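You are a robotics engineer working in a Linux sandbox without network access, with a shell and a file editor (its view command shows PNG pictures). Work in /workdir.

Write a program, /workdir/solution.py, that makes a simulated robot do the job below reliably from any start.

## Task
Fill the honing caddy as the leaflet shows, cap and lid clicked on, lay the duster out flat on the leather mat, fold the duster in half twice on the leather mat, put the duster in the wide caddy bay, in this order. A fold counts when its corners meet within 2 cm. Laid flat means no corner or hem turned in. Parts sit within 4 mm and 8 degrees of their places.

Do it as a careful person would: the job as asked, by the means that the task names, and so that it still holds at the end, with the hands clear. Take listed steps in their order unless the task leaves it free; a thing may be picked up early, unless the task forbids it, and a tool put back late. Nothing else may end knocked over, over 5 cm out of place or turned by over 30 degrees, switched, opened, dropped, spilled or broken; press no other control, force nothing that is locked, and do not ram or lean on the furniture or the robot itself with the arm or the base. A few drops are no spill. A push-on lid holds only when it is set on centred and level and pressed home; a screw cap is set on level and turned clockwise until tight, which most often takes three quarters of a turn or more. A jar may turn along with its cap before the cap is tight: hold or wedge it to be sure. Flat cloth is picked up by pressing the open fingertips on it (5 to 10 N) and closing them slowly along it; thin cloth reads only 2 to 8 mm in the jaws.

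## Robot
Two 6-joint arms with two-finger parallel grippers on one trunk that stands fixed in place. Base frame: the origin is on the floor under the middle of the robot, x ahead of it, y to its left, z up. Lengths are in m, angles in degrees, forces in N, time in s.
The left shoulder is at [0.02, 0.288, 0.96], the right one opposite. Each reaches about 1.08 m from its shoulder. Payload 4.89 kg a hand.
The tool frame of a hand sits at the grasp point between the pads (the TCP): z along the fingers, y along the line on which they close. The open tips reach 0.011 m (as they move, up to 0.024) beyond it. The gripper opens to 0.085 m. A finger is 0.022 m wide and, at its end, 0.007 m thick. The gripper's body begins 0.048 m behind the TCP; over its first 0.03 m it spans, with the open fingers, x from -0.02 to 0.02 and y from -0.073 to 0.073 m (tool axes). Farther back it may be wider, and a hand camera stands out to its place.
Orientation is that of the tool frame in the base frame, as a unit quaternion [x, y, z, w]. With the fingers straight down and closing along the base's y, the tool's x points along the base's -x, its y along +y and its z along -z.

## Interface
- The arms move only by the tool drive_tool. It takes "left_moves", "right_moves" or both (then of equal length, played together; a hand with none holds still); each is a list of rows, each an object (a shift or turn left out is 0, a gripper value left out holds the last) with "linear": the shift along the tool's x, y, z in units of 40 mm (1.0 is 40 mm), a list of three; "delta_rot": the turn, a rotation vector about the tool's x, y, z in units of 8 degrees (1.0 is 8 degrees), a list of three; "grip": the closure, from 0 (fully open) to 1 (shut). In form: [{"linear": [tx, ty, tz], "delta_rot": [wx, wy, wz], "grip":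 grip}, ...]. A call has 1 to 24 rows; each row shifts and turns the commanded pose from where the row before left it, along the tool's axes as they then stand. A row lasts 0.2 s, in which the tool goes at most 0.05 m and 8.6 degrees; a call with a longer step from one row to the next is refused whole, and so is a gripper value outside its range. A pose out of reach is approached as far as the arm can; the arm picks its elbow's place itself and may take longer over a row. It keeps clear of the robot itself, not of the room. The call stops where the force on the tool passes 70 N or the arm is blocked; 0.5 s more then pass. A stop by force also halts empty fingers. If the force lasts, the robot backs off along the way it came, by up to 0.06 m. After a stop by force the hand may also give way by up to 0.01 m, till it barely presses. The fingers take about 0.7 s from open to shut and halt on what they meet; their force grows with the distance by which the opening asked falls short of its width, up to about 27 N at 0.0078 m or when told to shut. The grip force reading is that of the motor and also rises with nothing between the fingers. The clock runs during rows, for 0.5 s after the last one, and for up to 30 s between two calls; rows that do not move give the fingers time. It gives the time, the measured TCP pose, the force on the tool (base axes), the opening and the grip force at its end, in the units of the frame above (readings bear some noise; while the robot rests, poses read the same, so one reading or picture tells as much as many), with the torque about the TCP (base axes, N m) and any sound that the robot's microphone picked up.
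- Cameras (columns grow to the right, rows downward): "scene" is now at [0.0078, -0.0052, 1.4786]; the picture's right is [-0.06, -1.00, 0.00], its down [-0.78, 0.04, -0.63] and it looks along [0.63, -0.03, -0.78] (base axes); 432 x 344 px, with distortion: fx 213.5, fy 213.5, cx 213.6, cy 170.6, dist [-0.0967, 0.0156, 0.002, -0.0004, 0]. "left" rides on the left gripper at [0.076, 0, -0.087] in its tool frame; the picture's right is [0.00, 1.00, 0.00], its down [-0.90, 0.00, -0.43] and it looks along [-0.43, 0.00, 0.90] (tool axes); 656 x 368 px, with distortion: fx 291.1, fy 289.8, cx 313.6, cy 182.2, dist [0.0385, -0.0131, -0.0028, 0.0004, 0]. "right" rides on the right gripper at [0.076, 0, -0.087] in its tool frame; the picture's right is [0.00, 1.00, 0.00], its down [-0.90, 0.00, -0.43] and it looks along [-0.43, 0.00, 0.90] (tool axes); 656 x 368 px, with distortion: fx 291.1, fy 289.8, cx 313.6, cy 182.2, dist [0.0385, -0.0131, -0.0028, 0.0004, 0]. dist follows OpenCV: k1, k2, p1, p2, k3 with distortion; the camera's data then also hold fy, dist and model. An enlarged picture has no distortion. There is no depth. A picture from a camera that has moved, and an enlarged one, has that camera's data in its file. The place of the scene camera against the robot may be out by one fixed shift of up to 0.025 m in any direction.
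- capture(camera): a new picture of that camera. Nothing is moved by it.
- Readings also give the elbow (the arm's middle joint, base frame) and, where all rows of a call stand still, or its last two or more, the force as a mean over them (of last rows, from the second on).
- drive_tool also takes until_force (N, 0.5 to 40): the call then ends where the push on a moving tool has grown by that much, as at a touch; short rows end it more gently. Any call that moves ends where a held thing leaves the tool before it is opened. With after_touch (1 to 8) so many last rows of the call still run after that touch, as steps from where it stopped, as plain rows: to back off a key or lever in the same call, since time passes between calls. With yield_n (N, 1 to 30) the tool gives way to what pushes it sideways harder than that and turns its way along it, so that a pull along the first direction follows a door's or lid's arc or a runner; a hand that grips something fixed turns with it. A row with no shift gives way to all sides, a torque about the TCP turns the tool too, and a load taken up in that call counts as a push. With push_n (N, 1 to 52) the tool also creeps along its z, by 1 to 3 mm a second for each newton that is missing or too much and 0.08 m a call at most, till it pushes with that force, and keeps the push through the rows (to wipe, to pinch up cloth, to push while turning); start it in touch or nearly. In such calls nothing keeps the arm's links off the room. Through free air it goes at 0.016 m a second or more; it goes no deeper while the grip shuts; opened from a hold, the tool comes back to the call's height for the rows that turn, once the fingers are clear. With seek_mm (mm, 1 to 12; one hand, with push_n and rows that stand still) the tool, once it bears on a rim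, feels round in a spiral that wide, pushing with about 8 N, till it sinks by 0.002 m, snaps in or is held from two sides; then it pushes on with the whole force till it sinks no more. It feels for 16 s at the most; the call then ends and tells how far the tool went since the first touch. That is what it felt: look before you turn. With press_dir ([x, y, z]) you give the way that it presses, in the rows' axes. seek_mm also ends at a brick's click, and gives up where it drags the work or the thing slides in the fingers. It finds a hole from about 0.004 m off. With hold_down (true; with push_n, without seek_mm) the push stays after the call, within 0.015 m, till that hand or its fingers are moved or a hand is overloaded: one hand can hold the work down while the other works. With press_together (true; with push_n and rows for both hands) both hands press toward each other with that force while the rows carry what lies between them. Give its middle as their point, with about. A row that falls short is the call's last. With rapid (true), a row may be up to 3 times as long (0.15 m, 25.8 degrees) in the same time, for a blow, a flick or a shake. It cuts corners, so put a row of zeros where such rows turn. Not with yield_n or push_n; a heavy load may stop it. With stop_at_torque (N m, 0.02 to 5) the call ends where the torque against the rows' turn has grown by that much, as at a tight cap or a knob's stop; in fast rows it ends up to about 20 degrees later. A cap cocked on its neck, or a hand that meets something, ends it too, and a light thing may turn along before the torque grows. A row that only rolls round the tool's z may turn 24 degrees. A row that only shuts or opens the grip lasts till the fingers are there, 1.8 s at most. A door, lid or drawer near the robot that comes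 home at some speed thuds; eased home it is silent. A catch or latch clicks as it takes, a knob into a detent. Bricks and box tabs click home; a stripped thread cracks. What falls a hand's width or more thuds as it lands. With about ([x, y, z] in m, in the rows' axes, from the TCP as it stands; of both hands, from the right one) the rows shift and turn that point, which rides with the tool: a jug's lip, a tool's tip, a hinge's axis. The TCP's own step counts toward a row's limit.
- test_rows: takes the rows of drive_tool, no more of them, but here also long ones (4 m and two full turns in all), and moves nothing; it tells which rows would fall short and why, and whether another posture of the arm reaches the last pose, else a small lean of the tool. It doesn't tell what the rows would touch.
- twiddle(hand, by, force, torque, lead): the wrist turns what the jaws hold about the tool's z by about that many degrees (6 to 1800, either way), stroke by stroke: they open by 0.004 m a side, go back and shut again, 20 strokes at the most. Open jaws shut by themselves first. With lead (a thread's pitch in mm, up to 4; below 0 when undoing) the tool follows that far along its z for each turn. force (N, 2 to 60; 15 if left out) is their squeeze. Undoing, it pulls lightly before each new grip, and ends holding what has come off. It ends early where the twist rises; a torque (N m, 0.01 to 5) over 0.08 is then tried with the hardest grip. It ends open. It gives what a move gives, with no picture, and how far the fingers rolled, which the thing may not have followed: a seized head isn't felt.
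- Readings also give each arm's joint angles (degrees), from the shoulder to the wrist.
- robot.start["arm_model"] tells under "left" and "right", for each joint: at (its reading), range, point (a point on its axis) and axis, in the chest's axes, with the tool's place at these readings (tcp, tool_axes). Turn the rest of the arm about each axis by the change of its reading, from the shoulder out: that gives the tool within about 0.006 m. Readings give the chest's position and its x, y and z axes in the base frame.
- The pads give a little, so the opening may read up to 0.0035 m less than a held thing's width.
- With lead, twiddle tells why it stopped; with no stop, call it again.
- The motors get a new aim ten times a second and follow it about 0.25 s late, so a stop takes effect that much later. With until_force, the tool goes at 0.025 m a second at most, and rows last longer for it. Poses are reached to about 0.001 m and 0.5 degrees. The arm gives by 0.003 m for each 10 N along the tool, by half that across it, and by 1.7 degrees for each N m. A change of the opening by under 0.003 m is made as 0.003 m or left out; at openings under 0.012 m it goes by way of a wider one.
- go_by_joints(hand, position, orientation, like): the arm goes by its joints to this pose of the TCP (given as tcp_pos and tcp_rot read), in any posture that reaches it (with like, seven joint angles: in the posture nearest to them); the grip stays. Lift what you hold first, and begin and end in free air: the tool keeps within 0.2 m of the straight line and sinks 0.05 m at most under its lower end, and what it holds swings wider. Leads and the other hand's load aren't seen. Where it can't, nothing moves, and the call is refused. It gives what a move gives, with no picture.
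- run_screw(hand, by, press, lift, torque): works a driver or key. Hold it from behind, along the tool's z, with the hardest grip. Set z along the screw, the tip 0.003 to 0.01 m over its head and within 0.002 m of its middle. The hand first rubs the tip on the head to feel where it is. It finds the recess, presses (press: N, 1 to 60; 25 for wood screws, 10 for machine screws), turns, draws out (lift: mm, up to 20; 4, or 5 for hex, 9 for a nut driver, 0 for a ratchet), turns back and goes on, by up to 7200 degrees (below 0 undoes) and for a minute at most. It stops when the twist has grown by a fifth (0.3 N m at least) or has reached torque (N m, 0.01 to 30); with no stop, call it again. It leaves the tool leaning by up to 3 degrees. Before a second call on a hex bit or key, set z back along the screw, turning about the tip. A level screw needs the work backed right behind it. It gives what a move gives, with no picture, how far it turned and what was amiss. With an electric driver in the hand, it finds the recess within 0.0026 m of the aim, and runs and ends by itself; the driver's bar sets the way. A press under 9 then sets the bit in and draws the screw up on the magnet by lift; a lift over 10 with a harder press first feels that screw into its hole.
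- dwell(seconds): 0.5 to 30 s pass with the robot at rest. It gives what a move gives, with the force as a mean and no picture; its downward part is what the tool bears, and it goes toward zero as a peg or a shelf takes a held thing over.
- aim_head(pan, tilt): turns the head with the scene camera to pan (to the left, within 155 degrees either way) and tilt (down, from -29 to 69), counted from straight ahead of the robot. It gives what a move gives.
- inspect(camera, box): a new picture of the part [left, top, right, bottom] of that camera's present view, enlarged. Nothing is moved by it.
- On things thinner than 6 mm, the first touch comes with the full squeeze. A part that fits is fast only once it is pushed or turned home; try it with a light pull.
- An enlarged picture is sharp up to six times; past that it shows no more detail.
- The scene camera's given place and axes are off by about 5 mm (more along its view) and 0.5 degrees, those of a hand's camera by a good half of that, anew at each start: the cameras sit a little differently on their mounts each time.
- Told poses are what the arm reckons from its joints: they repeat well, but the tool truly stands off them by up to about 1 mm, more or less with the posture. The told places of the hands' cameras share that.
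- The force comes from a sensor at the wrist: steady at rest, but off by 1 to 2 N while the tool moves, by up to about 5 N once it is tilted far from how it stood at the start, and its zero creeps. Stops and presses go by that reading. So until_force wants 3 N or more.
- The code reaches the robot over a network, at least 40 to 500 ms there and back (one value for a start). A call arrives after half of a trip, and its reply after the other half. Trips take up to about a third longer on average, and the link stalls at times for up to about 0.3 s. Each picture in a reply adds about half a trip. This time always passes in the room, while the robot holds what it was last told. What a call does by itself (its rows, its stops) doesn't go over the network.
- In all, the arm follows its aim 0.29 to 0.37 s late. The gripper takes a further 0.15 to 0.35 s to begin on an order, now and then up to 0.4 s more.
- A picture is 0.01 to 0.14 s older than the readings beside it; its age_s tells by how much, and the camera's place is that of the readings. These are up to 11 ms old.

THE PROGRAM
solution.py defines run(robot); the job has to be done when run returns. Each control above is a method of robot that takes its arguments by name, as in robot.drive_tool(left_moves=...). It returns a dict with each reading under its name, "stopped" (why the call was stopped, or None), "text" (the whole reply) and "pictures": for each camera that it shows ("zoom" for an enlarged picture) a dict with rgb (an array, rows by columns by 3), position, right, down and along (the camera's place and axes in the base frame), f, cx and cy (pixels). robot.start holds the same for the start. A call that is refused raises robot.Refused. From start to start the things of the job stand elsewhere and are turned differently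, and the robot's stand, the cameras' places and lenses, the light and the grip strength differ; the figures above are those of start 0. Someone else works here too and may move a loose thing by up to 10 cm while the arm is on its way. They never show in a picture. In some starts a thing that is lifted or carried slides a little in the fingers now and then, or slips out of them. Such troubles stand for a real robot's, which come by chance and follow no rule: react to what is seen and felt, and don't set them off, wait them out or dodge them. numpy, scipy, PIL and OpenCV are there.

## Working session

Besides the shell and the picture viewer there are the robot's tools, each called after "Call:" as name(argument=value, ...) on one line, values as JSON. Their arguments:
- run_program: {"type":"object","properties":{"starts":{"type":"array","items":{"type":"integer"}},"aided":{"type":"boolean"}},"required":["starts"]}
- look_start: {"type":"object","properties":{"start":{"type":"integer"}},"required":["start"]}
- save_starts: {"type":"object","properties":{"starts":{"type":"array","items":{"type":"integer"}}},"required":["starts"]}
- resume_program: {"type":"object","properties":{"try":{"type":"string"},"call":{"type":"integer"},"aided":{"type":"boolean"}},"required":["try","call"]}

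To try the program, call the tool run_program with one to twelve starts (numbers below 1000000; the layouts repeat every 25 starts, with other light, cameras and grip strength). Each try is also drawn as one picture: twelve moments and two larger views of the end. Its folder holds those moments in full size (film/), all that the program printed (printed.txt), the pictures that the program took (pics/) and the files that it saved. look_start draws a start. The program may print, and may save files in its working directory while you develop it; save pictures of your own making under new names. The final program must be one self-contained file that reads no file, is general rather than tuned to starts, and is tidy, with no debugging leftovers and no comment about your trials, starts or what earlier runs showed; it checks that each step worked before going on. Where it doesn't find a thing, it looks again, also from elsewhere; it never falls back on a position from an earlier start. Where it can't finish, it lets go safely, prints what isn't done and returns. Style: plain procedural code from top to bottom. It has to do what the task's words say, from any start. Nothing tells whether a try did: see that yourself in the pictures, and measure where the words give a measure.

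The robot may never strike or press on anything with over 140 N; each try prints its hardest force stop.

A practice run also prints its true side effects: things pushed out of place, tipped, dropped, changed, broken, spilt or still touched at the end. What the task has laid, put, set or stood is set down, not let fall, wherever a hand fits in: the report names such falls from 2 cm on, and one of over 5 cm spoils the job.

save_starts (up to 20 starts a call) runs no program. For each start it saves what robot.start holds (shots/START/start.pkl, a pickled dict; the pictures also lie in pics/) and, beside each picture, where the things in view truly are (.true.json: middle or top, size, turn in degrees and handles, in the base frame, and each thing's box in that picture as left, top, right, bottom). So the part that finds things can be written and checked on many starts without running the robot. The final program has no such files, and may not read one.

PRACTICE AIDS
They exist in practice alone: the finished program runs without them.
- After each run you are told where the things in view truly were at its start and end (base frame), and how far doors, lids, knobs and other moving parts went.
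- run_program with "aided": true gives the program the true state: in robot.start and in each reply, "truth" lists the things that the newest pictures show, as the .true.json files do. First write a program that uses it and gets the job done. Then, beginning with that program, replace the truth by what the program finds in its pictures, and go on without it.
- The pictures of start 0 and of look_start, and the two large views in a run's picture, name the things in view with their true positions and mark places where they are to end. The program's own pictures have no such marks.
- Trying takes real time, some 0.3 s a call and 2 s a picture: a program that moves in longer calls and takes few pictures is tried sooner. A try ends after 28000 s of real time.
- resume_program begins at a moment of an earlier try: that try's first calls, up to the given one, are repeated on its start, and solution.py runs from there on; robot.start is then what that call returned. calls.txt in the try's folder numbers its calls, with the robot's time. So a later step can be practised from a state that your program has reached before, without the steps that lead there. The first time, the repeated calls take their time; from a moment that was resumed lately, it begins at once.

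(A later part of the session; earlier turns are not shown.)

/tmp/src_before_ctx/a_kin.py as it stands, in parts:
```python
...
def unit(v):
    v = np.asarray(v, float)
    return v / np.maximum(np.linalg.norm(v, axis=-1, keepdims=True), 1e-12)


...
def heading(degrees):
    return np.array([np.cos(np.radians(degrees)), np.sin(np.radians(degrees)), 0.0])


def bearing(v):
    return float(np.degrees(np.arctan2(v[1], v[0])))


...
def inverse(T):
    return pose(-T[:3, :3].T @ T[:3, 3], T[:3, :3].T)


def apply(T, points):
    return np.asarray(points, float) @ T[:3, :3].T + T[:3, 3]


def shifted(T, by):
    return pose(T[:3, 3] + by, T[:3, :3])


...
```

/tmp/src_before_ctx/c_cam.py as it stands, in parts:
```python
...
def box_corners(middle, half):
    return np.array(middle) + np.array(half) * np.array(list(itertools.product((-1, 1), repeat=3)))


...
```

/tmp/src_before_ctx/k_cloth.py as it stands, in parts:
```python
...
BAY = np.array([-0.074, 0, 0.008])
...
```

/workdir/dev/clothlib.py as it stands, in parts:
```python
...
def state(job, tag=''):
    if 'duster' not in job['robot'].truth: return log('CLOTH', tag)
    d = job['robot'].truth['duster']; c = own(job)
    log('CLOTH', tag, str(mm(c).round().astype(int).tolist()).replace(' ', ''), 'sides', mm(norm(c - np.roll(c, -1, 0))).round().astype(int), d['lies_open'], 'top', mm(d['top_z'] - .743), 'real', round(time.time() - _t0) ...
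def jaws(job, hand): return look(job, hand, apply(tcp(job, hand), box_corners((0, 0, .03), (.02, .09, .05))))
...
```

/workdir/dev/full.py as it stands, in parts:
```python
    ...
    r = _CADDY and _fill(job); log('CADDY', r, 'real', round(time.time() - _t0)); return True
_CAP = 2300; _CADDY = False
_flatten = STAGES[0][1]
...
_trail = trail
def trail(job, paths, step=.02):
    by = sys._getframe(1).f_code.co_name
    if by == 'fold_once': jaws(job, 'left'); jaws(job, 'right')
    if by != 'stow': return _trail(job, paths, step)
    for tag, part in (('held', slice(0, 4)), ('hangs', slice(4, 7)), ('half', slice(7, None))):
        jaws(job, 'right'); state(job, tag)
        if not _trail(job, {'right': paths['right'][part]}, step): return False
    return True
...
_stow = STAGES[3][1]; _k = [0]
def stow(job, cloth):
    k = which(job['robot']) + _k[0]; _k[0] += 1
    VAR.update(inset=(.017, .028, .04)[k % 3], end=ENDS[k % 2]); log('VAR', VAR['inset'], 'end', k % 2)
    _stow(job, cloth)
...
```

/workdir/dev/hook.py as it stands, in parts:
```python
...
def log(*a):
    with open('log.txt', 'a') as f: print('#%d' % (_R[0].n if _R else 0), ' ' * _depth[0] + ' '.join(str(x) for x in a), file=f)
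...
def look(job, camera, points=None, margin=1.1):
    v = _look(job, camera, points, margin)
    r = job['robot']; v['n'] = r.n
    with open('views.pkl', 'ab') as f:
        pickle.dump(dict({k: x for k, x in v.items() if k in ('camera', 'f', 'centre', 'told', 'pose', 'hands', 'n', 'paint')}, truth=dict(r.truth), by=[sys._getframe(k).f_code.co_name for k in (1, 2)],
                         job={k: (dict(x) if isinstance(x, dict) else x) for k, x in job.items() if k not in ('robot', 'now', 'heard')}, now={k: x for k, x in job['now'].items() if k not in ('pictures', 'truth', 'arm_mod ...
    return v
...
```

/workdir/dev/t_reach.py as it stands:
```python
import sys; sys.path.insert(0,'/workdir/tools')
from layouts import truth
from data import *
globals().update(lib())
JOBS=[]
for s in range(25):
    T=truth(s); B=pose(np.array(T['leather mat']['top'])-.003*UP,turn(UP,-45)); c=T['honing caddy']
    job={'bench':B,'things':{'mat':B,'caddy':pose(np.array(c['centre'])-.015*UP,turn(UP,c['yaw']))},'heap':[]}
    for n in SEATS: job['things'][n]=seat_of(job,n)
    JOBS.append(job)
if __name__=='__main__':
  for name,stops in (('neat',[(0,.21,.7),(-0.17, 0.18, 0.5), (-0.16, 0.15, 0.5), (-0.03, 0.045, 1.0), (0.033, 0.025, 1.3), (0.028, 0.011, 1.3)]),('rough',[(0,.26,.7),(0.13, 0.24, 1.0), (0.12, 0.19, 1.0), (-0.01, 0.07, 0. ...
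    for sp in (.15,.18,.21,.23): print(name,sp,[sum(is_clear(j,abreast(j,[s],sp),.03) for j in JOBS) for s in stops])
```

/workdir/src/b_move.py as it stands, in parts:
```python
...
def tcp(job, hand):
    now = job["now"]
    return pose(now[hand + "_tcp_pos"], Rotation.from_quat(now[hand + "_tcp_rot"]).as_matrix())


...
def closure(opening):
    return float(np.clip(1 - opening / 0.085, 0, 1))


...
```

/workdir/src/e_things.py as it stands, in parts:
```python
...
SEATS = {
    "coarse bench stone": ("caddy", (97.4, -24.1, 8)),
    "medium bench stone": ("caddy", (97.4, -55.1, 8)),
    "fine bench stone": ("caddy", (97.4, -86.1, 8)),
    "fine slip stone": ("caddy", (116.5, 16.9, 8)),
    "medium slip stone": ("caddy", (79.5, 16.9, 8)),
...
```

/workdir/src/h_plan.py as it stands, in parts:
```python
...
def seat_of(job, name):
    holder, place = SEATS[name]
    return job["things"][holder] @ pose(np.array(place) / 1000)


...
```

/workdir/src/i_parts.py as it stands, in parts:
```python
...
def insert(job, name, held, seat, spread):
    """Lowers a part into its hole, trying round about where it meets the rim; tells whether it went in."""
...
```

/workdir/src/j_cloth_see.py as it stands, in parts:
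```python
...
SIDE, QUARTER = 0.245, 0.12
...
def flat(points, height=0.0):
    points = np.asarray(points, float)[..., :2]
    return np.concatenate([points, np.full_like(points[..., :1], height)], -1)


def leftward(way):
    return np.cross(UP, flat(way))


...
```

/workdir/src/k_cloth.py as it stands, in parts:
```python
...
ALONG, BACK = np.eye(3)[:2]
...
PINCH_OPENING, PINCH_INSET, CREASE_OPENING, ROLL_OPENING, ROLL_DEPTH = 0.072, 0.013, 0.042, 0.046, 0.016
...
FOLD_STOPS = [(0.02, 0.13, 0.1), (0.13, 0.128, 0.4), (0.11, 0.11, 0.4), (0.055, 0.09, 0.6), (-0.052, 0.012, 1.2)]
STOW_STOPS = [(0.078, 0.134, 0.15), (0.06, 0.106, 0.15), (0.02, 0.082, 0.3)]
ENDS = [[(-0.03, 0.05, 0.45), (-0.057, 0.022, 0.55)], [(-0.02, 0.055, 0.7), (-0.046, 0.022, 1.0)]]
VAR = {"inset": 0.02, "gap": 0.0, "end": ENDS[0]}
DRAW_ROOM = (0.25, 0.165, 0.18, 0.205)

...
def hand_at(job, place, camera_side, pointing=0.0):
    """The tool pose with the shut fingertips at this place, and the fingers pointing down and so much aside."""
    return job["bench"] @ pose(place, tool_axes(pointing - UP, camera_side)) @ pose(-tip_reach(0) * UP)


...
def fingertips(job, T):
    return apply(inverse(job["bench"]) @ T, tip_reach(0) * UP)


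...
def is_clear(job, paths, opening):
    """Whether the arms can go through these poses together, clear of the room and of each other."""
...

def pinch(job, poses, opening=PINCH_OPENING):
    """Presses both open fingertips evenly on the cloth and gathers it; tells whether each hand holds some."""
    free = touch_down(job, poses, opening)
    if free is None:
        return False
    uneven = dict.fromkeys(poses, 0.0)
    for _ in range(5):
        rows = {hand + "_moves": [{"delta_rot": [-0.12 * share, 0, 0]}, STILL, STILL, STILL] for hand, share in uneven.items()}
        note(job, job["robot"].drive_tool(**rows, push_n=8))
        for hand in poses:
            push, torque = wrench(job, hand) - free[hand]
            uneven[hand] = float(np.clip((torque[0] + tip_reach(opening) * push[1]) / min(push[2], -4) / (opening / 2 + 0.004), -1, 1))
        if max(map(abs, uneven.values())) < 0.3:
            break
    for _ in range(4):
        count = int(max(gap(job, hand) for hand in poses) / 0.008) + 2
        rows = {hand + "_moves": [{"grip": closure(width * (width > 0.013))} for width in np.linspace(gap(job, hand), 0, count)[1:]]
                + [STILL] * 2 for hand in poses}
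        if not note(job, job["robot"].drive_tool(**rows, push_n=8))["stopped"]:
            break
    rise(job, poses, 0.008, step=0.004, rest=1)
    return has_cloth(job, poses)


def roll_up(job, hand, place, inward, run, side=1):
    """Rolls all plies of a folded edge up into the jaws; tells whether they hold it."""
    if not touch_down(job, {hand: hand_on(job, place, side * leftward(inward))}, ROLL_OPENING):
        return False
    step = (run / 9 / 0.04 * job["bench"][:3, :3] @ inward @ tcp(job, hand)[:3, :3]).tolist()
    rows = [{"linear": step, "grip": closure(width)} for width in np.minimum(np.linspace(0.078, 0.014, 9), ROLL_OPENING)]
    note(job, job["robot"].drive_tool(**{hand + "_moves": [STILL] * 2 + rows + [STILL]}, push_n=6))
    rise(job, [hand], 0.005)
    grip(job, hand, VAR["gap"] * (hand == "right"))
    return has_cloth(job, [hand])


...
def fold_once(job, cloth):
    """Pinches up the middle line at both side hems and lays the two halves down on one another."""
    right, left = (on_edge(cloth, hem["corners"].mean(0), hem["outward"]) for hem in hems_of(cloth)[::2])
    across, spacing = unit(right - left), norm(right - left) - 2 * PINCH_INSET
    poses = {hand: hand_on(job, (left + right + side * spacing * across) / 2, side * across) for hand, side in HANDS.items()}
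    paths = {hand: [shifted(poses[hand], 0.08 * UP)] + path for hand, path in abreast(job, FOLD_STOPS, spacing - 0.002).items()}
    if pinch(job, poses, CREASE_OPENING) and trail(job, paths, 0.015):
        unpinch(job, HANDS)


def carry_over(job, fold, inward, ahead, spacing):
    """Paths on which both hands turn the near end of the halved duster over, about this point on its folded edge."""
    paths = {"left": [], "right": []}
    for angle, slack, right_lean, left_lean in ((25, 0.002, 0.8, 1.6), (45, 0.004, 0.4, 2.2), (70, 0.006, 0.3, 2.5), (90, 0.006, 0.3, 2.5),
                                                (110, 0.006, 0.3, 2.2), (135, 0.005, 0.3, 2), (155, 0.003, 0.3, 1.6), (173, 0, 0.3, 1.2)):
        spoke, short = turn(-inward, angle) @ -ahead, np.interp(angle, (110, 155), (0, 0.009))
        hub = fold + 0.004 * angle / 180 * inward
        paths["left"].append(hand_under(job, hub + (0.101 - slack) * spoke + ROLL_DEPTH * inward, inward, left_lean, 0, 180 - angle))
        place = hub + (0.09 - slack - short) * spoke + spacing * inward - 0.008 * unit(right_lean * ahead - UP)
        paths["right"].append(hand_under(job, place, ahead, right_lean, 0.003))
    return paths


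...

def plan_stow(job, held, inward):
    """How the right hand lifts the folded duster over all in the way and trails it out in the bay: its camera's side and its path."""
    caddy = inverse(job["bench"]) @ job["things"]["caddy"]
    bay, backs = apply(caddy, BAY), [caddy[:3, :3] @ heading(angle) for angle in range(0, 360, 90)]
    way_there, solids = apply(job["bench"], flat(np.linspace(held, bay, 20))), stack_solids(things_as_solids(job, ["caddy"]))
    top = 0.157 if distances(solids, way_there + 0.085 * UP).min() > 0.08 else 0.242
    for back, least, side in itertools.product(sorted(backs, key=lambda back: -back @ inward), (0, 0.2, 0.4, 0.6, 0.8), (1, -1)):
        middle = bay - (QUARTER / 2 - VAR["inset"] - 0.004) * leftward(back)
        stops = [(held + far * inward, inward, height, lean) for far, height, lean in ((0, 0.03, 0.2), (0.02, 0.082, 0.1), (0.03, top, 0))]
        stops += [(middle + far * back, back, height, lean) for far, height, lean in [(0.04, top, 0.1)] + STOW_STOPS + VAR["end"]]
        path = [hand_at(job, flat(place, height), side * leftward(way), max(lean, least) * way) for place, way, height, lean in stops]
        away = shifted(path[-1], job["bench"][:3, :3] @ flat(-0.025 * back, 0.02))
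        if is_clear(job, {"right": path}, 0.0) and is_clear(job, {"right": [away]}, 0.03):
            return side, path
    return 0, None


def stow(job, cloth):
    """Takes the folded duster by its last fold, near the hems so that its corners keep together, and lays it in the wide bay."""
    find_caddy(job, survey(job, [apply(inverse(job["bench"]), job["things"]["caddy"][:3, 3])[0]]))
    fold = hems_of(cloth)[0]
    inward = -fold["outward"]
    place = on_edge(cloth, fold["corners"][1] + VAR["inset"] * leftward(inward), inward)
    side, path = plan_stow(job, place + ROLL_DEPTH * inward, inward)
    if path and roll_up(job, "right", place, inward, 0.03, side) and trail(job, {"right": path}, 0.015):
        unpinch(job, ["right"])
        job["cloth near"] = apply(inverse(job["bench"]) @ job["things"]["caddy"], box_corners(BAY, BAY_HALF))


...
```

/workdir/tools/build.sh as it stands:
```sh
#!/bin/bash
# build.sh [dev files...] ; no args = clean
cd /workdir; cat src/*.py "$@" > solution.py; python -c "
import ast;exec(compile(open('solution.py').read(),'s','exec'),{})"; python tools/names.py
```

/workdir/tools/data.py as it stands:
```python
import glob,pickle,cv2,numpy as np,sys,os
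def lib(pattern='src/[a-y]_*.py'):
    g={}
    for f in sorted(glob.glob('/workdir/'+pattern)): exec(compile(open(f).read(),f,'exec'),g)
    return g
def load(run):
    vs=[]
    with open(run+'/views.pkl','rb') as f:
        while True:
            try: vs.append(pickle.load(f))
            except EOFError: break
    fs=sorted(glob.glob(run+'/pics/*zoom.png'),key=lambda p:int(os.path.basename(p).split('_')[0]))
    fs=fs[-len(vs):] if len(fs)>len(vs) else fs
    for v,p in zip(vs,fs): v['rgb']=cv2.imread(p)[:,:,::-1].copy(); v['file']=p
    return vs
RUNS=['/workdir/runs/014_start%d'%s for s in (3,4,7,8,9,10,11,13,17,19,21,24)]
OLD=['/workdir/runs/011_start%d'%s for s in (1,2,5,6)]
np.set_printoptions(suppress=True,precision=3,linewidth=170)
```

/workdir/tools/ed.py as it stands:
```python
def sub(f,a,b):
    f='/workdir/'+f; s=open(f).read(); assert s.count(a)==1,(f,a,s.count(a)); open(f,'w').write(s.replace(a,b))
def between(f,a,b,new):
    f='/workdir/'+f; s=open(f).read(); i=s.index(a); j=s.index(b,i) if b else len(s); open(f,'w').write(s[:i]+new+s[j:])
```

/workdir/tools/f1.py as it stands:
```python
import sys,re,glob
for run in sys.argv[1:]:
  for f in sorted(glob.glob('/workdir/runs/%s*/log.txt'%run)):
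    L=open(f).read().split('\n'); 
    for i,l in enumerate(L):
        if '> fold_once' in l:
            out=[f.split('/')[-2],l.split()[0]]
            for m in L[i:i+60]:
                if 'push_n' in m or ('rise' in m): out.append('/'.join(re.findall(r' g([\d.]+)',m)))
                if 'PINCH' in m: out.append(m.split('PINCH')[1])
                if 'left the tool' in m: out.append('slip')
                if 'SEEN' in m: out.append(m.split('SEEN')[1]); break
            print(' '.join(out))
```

View /workdir/pics/m1.png

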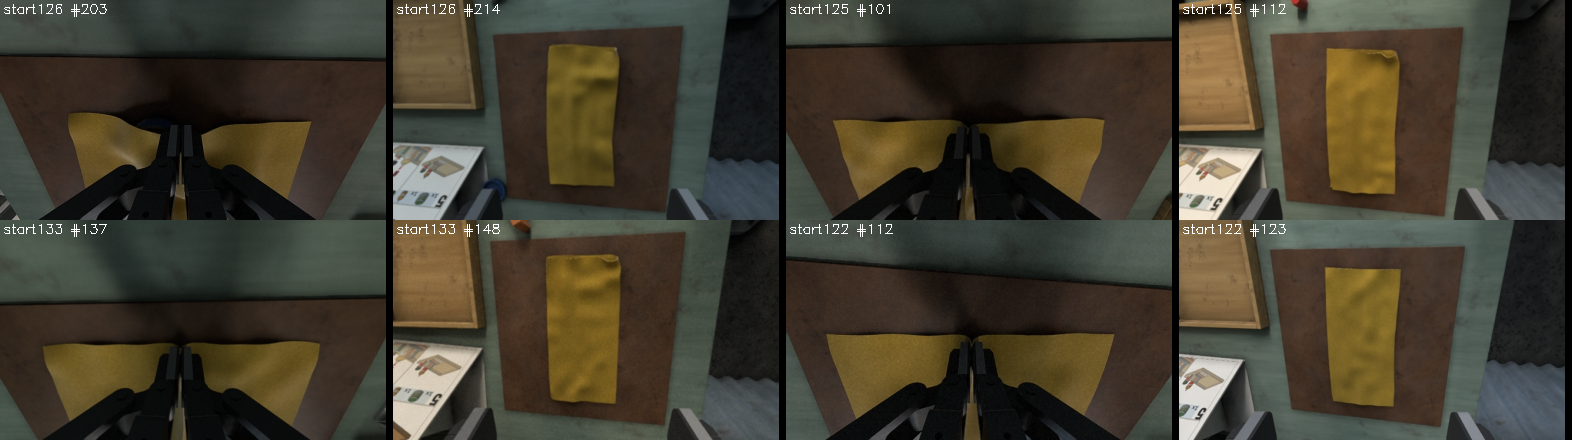

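```bash
cd /workdir; ls runs | tail -42 | head -20 | tr '\n' ' '; cat dev/x2.py; for d in runs/053* runs/054*; do echo $d; head -40 $d/printed.txt | cut -c1-200; done; grep -h -i -E "SQ|asked|GAP" runs/054*/log.txt runs/055*/log.txt | head -50 | cut -c1-200
```

```text
051_start81 051_start82 051_start83 051_start84 051_start85 052_start0 053_start1 054_start102 054_start103 054_start104 054_start105 054_start106 054_start107 055_start102 055_start103 055_start105 055_start106 055_start107 056_start110 056_start111 
def experiment(robot):
    job = new_job(robot); n = which(robot); HOLD[0] = (.0025, .003, .0035, .004, .005, .006)[n % 6]; log('HOLD', n, HOLD[0])
    assert get_to_know(job)
    def show(tag):
        note(job, robot.dwell(seconds=.5)); now = job['now']; jaws(job, 'left'); jaws(job, 'right'); state(job, tag)
        log('GRIP', tag, *['%s g%.1f f%.1f F%s' % (h[0], 1000 * gap(job, h), now[h + '_grasp_force'], force(job, h) @ job['bench'][:3, :3]) for h in HANDS], 'spacing', mm(norm(fingertips(job, tcp(job, 'left')) - fingertips(job, tcp(job, 'right')))))
    for h in HANDS: grip(job, h, HOLD[0])
    log('EMPTY', *['%s g%.1f f%.1f' % (h[0], 1000 * gap(job, h), job['now'][h + '_grasp_force']) for h in HANDS])
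    after('pinch', lambda *a: show('pinched'))
    before('trail', lambda job, paths, step: step == .025 and show('stretched'))
    after('trail', lambda r, job, paths, step: step == .03 and show('lifted'))
    for k in range(3):
        cloth = see_cloth(job, .003)
        if k < 2: flatten(job, cloth)
runs/053_start1
1911 1918
runs/054_start102
Traceback (most recent call last):
  File "solution.py", line 2039, in run
    try: (globals().get('experiment') or _run)(robot)
         ~~~~~~~~~~~~~~~~~~~~~~~~~~~~~~~~~~~~~^^^^^^^
  File "solution.py", line 2079, in experiment
    job = new_job(robot); n = which(robot); HOLD[0] = (.0025, .003, .0035, .004, .005, .006)[n % 6]; log('HOLD', n, HOLD[0])
                                            ^^^^
NameError: name 'HOLD' is not defined

calls 0 real 0 cpu 1
runs/054_start103
Traceback (most recent call last):
  File "solution.py", line 2039, in run
    try: (globals().get('experiment') or _run)(robot)
         ~~~~~~~~~~~~~~~~~~~~~~~~~~~~~~~~~~~~~^^^^^^^
  File "solution.py", line 2079, in experiment
    job = new_job(robot); n = which(robot); HOLD[0] = (.0025, .003, .0035, .004, .005, .006)[n % 6]; log('HOLD', n, HOLD[0])
                                            ^^^^
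NameError: name 'HOLD' is not defined

calls 0 real 0 cpu 1
runs/054_start104
Traceback (most recent call last):
  File "solution.py", line 2039, in run
    try: (globals().get('experiment') or _run)(robot)
         ~~~~~~~~~~~~~~~~~~~~~~~~~~~~~~~~~~~~~^^^^^^^
  File "solution.py", line 2079, in experiment
    job = new_job(robot); n = which(robot); HOLD[0] = (.0025, .003, .0035, .004, .005, .006)[n % 6]; log('HOLD', n, HOLD[0])
                                            ^^^^
NameError: name 'HOLD' is not defined

calls 0 real 0 cpu 1
runs/054_start105
Traceback (most recent call last):
  File "solution.py", line 2039, in run
    try: (globals().get('experiment') or _run)(robot)
         ~~~~~~~~~~~~~~~~~~~~~~~~~~~~~~~~~~~~~^^^^^^^
  File "solution.py", line 2079, in experiment
    job = new_job(robot); n = which(robot); HOLD[0] = (.0025, .003, .0035, .004, .005, .006)[n % 6]; log('HOLD', n, HOLD[0])
                                            ^^^^
NameError: name 'HOLD' is not defined

calls 0 real 0 cpu 1
runs/054_start106
Traceback (most recent call last):
  File "solution.py", line 2039, in run
    try: (globals().get('experiment') or _run)(robot)
         ~~~~~~~~~~~~~~~~~~~~~~~~~~~~~~~~~~~~~^^^^^^^
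  File "solution.py", line 2079, in experiment
    job = new_job(robot); n = which(robot); HOLD[0] = (.0025, .003, .0035, .004, .005, .006)[n % 6]; log('HOLD', n, HOLD[0])
                                            ^^^^
NameError: name 'HOLD' is not defined

calls 0 real 0 cpu 1
runs/054_start107
Traceback (most recent call last):
  File "solution.py", line 2039, in run
    try: (globals().get('experiment') or _run)(robot)
         ~~~~~~~~~~~~~~~~~~~~~~~~~~~~~~~~~~~~~^^^^^^^
  File "solution.py", line 2079, in experiment
    job = new_job(robot); n = which(robot); HOLD[0] = (.0025, .003, .0035, .004, .005, .006)[n % 6]; log('HOLD', n, HOLD[0])
                                            ^^^^
NameError: name 'HOLD' is not defined

calls 0 real 0 cpu 1
#63  . 137.8 {'until_force': 5} r5 [689.  243.4 770.3] F[-0.1 -0.3 -0.9] g72.0 !! stopped in row 4 (right hand): the force on the tool changed by as much as was asked (hand on the other arm); the comm
```

```bash
cd /workdir; grep -h -E "HOLD|EMPTY|GRIP (pinched|stretched)" runs/055*/log.txt | sed 's/F\[[^]]*\]//g' | cut -c1-120; awk '/> fold_once/,/SEEN/' runs/057_start127/log.txt | cut -c1-200 | sed -n 7,14p; for d in runs/057*; do echo $d $(grep -o "g[0-9.]*/[0-9.]*" $d/log.txt | awk -F'[g/]' '$3>15{printf "%s ",$2; m=$3} END{print "F",m}' | tr ' ' '\n' | sort | uniq -c | awk '{printf "%s×%s ",$2,$1}'); done
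```

```text
#0 HOLD 102 0.0025
#19 EMPTY r g2.3 f0.0 l g1.6 f0.0
#38  GRIP pinched r g2.3 f2.8  l g9.6 f18.6  spacing 119.3
#47  GRIP stretched r g2.3 f2.6  l g2.3 f1.2  spacing 233.3
#75  GRIP pinched r g3.6 f2.6  l g2.3 f24.0  spacing 214.4
#83  GRIP stretched r g3.6 f2.8  l g2.3 f23.8  spacing 234.7
#0 HOLD 103 0.003
#19 EMPTY r g1.9 f0.0 l g4.5 f0.1
#37  GRIP pinched r g3.8 f4.5  l g2.9 f6.6  spacing 129.0
#45  GRIP stretched r g3.8 f3.9  l g2.9 f7.2  spacing 148.8
#74  GRIP pinched r g3.2 f2.4  l g2.6 f3.4  spacing 184.1
#82  GRIP stretched r g3.2 f2.5  l g2.6 f3.9  spacing 218.7
#0 HOLD 105 0.004
#19 EMPTY r g3.6 f0.0 l g3.1 f0.0
#35  GRIP pinched r g3.6 f0.6  l g10.1 f15.8  spacing 121.9
#44  GRIP stretched r g3.6 f0.0  l g10.1 f15.7  spacing 235.7
#73  GRIP pinched r g4.1 f1.5  l g3.6 f2.7  spacing 64.7
#81  GRIP stretched r g3.1 f0.0  l g3.6 f2.5  spacing 106.8
#0 HOLD 106 0.005
#19 EMPTY r g4.3 f0.1 l g4.9 f0.1
#35  GRIP pinched r g4.9 f1.1  l g4.1 f0.1  spacing 132.1
#43  GRIP stretched r g4.9 f1.4  l g4.1 f0.0  spacing 211.3
#73  GRIP pinched r g10.4 f13.2  l g4.9 f0.1  spacing 186.5
#0 HOLD 107 0.006
#19 EMPTY r g6.3 f0.1 l g6.3 f0.1
#34  GRIP pinched r g5.9 f1.3  l g4.4 f0.4  spacing 123.1
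#42  GRIP stretched r g5.9 f0.4  l g6.7 f0.1  spacing 209.3
#69  GRIP pinched r g6.7 f3.7  l g5.9 f0.1  spacing 114.9
#78  GRIP stretched r g5.9 f1.6  l g5.9 f0.1  spacing 236.2
#428  . 935.8 {'push_n': 8} l4 [768.8 208.4 766.3] F[-2.8  0.7  7.6] g42.5/1.2 r4 [601.5  68.8 766.5] F[-1.6 -0.9  8.4] g42.8/0.6 
#429  . 944.4 {'push_n': 8} l8 [768.9 208.3 768.1] F[0.3 0.1 7.1] g3.1/5.3 r8 [603.   68.5 768.6] F[ 1.4 -0.7  8.1] g2.7/3.7 
#430  . 946.1 {} l4 [768.5 208.3 771.6] F[-0.2 -0.4 -1.2] g2.4/3.2 r4 [602.   68.6 772.5] F[ 0.4  0.2 -0.1] g2.4/2.2 
#430  PINCH ok r2.4/2N l2.4/3N
#433  . 952.9 {} l24 [790.1 173.6 850.8] F[ 0.1  0.2 -1.3] g2.4/3.0 r24 [638.   21.3 851.7] F[-0.4 -0.2  0.8] g2.4/2.7 
#434  . 956.1 {} l11 [710.9 253.4 767.9] F[-0.2  1.  -1.6] g2.4/3.5 r11 [558.  101.1 767.2] F[-0.8  0.   2. ] g2.4/2.5 
#435  CLOTH down [[54,124,6],[55,-120,8],[56,-126,4],[57,122,4]] sides [243   8 248   4] 0.5 top 18.0 real 2123
#436  . 958.5 {} l5 [717.1 246.2 779.3] F[-1.   0.9 -1.3] g30.3/0.0 r5 [565.4  94.  779.1] F[-1.1  0.2  1.1] g30.3/0.0 
runs/057_start122 0.0×30 2.0×79 2.3×23 2.6×5 22.5×1 3.3×7 8.9×1 F×1
runs/057_start123 0.0×10 1.6×8 2.0×40 2.4×27 2.8×15 3.2×6 40.7×1 5.6×1 6.4×1 8.0×1 8.8×1 9.2×1 F×1
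runs/057_start124 ×1 F×1
runs/057_start125 0.0×10 1.2×2 1.6×12 2.0×22 2.4×10 2.8×15 3.2×6 3.6×2 40.1×1 F×1
runs/057_start126 0.0×52 1.5×17 2.0×37 2.4×32 2.9×2 3.5×1 4.0×8 42.9×1 F×1
runs/057_start127 0.0×162 10.9×1 11.2×1 2.0×31 2.4×8 2.7×26 20.1×1 3.1×6 6.5×1 F×1
runs/057_start128 0.0×20 1.5×2 10.1×5 10.4×1 2.1×16 2.5×21 3.2×17 3.6×23 30.6×1 4.4×1 4.7×1 9.7×2 F×1
runs/057_start129 0.0×60 1.5×16 2.1×29 2.7×15 3.3×1 3.9×7 4.5×1 41.7×1 6.3×1 6.9×3 8.4×1 F×1
runs/057_start130 0.0×50 1.6×4 1.9×29 2.6×21 2.9×10 20.8×1 3.2×13 3.8×4 F×1
runs/057_start131 0.0×62 10.4×1 2.0×31 2.4×20 2.8×13 22.6×1 3.2×7 3.6×1 4.0×8 4.4×8 7.2×1 9.6×1 F×1
runs/057_start132 0.0×140 2.0×34 2.3×12 2.9×18 22.8×1 3.2×1 4.0×6 4.3×1 6.8×1 7.6×1 F×1
runs/057_start133 0.0×20 1.6×4 2.0×14 2.4×28 2.8×12 4.4×3 43.1×1 6.4×1 7.6×1 F×1
```

```bash
cd /workdir; python tools/f1.py 056 | grep -v slip | sed 's/4[0-9.]*\/4[0-9.]* //g' | cut -c1-170; python tools/maps.py 056; python tools/step.py 056 fold_again 135 220 8
```

```text
056_start110 #356 7.2/7.5  ok r2.0/44N l1.6/44N  area 0.51 122/5 248/7 123/10 249/21 XY [  6 242   2 247 248 241] 3D 247
056_start111 #141 5.9/6.3  ok r1.9/25N l1.9/44N  area 0.52 123/3 251/4 123/4 246/2 XY [246   3 246   3 249 243] 3D 248
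056_start114 #152 9.2/7.9  ok r1.9/30N l1.9/30N  area 0.52 123/1 250/5 123/5 246/2 XY [244   2 248   1 246 245] 3D 247
056_start116 #298 6.8/7.6  ok r2.0/25N l2.4/6N  area 0.50 123/5 252/7 119/7 245/16 XY [  5 241   3 243 245 240] 3D 244
056_start117 #187 7.2/8.0  ok r2.1/24N l2.1/25N  area 0.52 123/3 2123/3 248/2 XY [245   2 245   2 247 242] 3D 246
056_start119 #102 7.8/6.7  ok r1.9/41N l1.9/41N  area 0.52 123/6 249/6 122/5 2XY [ 15 231   3 243 241 233] 3D 243
056_start120 #110 7.5/8.1  ok r2.1/35N l2.1/35N  area 0.52 122/2 253/5 124/5 248/3 XY [246   7 248   3 251 243] 3D 251
```

View /workdir/pics/m1.png

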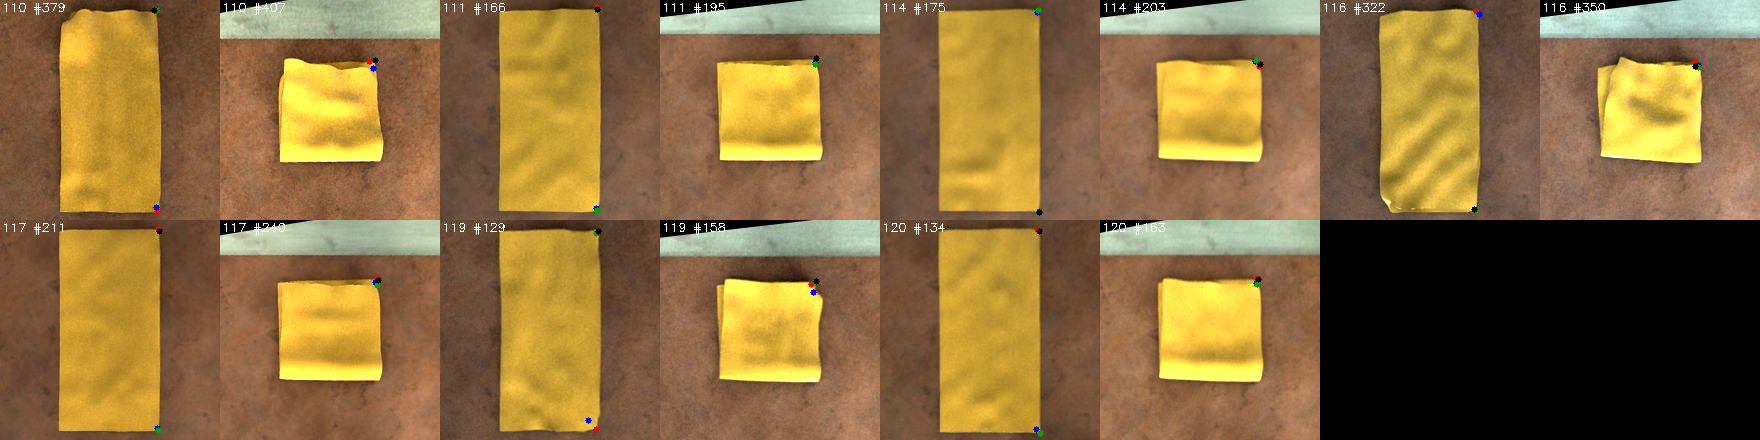

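```bash
cd /workdir; cat > /tmp/e.py <<'EOF'
import sys; sys.path.insert(0,'/workdir/tools')
from ed import *
K='src/k_cloth.py'
between(K,"STOW_STOPS = ","DRAW_ROOM",'''TOW_HEIGHTS = [(0, 0.022), (0.04, 0.045), (0.11, 0.066), (0.2, 0.066), (0.25, 0.045)]
HANG_HEIGHTS = [(0, 0.022), (0.04, 0.045), (0.08, 0.08), (0.13, 0.11), (0.17, 0.115)]
VAR = {"inset": 0.05}
''')
between(K,"def plan_stow","def stow",'''def towed(held, inward, end, back):
    """Where the fingertips go, and which way the folded duster trails, when it is towed along the bench and over the bay's wall."""
    bend = held + inward * ((end - held) @ leftward(back)) / (inward @ leftward(back))
    stops, tail = [], held + 0.075 * inward
    for share in np.linspace(0.04, 1, 13):
        place = flat((1 - share) ** 2 * held + 2 * share * (1 - share) * bend + share ** 2 * end)
        way = unit(flat(tail - place))
        tail = place + 0.075 * way
        stops.append((flat(place, np.interp((place - end) @ back, *zip(*TOW_HEIGHTS))), way))
    return stops


def carried(held, inward, end, back):
    """The same when it is carried over all that stands in the way, and drawn over the bay's wall at last."""
    stops = [(flat(held + 0.02 * inward, height), inward) for height in (0.08, 0.242)]
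    return stops + [(flat(end + far * back, height), back) for far, height in [(0.04, 0.242), (0.12, 0.17)] + HANG_HEIGHTS[::-1]]


def plan_stow(job, held, inward):
    """The right hand's path that trails the folded duster into the bay, or None."""
    caddy = inverse(job["bench"]) @ job["things"]["caddy"]
    bay, backs = apply(caddy, BAY), [caddy[:3, :3] @ heading(angle) for angle in range(0, 360, 90)]
    ways = [(towed, backs[2])] * int(backs[2] @ ALONG < -0.9) + [(carried, back) for back in sorted(backs, key=lambda back: -back @ inward)]
    for (way_there, back), lean, aside in itertools.product(ways, (0.6, 0.45, 0.3, 0.8, 0.15, 0), (0, 0.008, 0.016)):
        end = bay - 0.038 * back + (aside + VAR["inset"] - QUARTER / 2) * leftward(back)
        stops = way_there(held, inward, end, back)
        path = [hand_at(job, place, leftward(way), lean * way) for place, way in stops]
        away = shifted(path[-1], job["bench"][:3, :3] @ flat(-0.045 * lean * back, 0.02))
        if is_clear(job, {"right": path}, 0.0) and is_clear(job, {"right": [away]}, 0.03):
            return path
    return None


''')
sub(K,'side, path = plan_stow','path = plan_stow')
sub(K,'inward, 0.03, side)','inward, 0.03)')
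sub(K,'inward, run, side=1)','inward, run)')
sub(K,'side * leftward(inward))}, ROLL','leftward(inward))}, ROLL')
sub(K,'VAR["gap"] * (hand == "right")','0')
sub(K,'def pinch(job, poses, opening=PINCH_OPENING):','def pinch(job, poses, opening=PINCH_OPENING, spare=0.0):')
sub(K,'closure(width * (width > 0.013))','closure(width if width > 0.013 else spare)')
sub(K,'if pinch(job, poses, CREASE_OPENING) and trail(job, paths','if pinch(job, poses, CREASE_OPENING, 0.0015) and trail(job, paths')
sub(K,'(110, 155), (0, 0.009)','(110, 155), (0, 0.0065)')
between('dev/full.py',"    for tag, part in","_tend =",'''    for tag, part in (('held', slice(0, 7)), ('near', slice(7, 11)), ('over', slice(11, None)))[:3 if len(paths['right']) > 11 else 2]:
        jaws(job, 'right'); look(job, 'scene', box_corners(tcp(job, 'right')[:3, 3] + [-.03, .03, -.03], (.1, .1, 0))); state(job, tag)
        if not _trail(job, {'right': paths['right'][part]}, step): return False
    return True
''')
between('dev/full.py',"_tend =","_stow =","")
sub('dev/full.py',"VAR.update(inset=(.017, .028, .04)[k % 3], end=ENDS[k % 2]); log('VAR', VAR['inset'], 'end', k % 2)","VAR.update(inset=(.04, .058)[k % 2]); log('VAR', VAR['inset'])")
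sub('dev/full.py','_CAP = 2300','_CAP = 1200')
EOF
python /tmp/e.py
cat > dev/t_stow.py <<'EOF'
from t_reach import *
for inset in (.04,.058):
    VAR.update(inset=inset); out=[]
    for j in JOBS:
        p=plan_stow(j,np.array([.055-inset,.016,0]),BACK)
        out.append(p and (len(p),round(float(np.tan(np.arccos(-p[-1][2,2]))),2),int(1000*apply(inverse(j['things']['caddy'])@j['bench'],fingertips(j,p[-1]))[1])))
    print(inset,out)
for a,b in towed(np.array([0,.016,0]),BACK,np.array([.33,-.11,0]),-ALONG): print(a,round(bearing(b)))
EOF
(cd dev; python t_stow.py)
```

```text
0.04 [(13, 0.15, 19), (13, 0.15, 19), (9, 0.6, 38), (13, 0.15, 20), (13, 0.15, 19), (13, 0.15, 20), (13, 0.15, 20), (13, 0.15, 19), (13, 0.15, 19), (13, 0.15, 20), (13, 0.15, 20), (13, 0.15, 19), (13, 0.15, 19), (13, 0.15, 19), (13, 0.15, 19), (13, 0.15, 19), (13, 0.15, 19), (13, 0.15, 19), (13, 0.15, 19), (13, 0.15, 19), (13, 0.15, 20), (13, 0.15, 20), (13, 0.15, 19), (13, 0.15, 19), (13, 0.15, 19)]
0.058 [(13, 0.6, -14), (13, 0.6, -13), (9, 0.6, 38), (13, 0.45, -5), (13, 0.6, -14), (13, 0.6, -13), (13, 0.3, -6), (13, 0.6, -14), (13, 0.6, -14), (13, 0.6, -13), (13, 0.45, -13), (13, 0.6, -14), (13, 0.6, -6), (13, 0.6, -14), (13, 0.6, -14), (13, 0.6, -14), (13, 0.6, -14), (13, 0.6, -14), (13, 0.6, -14), (13, 0.6, -14), (13, 0.6, -14), (13, 0.45, -13), (13, 0.6, -14), (13, 0.6, -14), (13, 0.6, -13)]
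[0.001 0.006 0.045] 90
[ 0.005 -0.012  0.045] 93
[ 0.013 -0.029  0.045] 98
[ 0.026 -0.045  0.045] 104
[ 0.043 -0.058  0.045] 112
[ 0.064 -0.07   0.045] 121
[ 0.089 -0.081  0.049] 131
[ 0.119 -0.09   0.061] 140
[ 0.153 -0.097  0.066] 149
[ 0.191 -0.103  0.066] 156
[ 0.233 -0.107  0.062] 163
[ 0.279 -0.109  0.048] 168
[ 0.33  -0.11   0.022] 173
```

```bash
cd /workdir; cat > /tmp/e.py <<'EOF'
import sys; sys.path.insert(0,'/workdir/tools')
from ed import *
K='src/k_cloth.py'
sub(K,'(0, 0.008, 0.016)):','(0.004, 0.013, -0.02)):')
sub(K,'(aside + VAR["inset"] - QUARTER / 2) * leftward(back)','aside * leftward(back)')
sub('dev/full.py','(.04, .058)','(.046, .058)')
open('/workdir/dev/full.py','a').write('''_plan_stow = plan_stow
def plan_stow(job, *a):
    job = dict(job, things=dict(job['things']))
    for n in SEATS: job['things'][n] = seat_of(job, n)
    p = _plan_stow(job, *a); log('VAR lean', p and round(float(np.tan(np.arccos(-p[-1][2, 2]))), 2)); return p
''')
EOF
python /tmp/e.py; sed -i 's/(.04,.058)/(.05,)/' dev/t_stow.py; (cd dev; python t_stow.py | head -1); tools/build.sh dev/hook.py dev/clothlib.py dev/which.py dev/full.py
```

```text
0.05 [(13, 0.6, -13), (13, 0.6, -13), (9, 0.6, 38), (13, 0.45, -3), (13, 0.6, -13), (13, 0.6, -12), (13, 0.3, -4), (13, 0.6, -13), (13, 0.6, -13), (13, 0.6, -12), (13, 0.45, -12), (13, 0.6, -13), (13, 0.6, -13), (13, 0.6, -13), (13, 0.6, -13), (13, 0.6, -13), (13, 0.6, -13), (13, 0.6, -13), (13, 0.6, -13), (13, 0.6, -13), (13, 0.6, -12), (13, 0.45, -12), (13, 0.6, -13), (13, 0.6, -13), (13, 0.6, -12)]
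undefined ['SNAP'] unused ['U', 'V', '__getattr__', '__init__', 'optimize', 'resumed', 'see']
```

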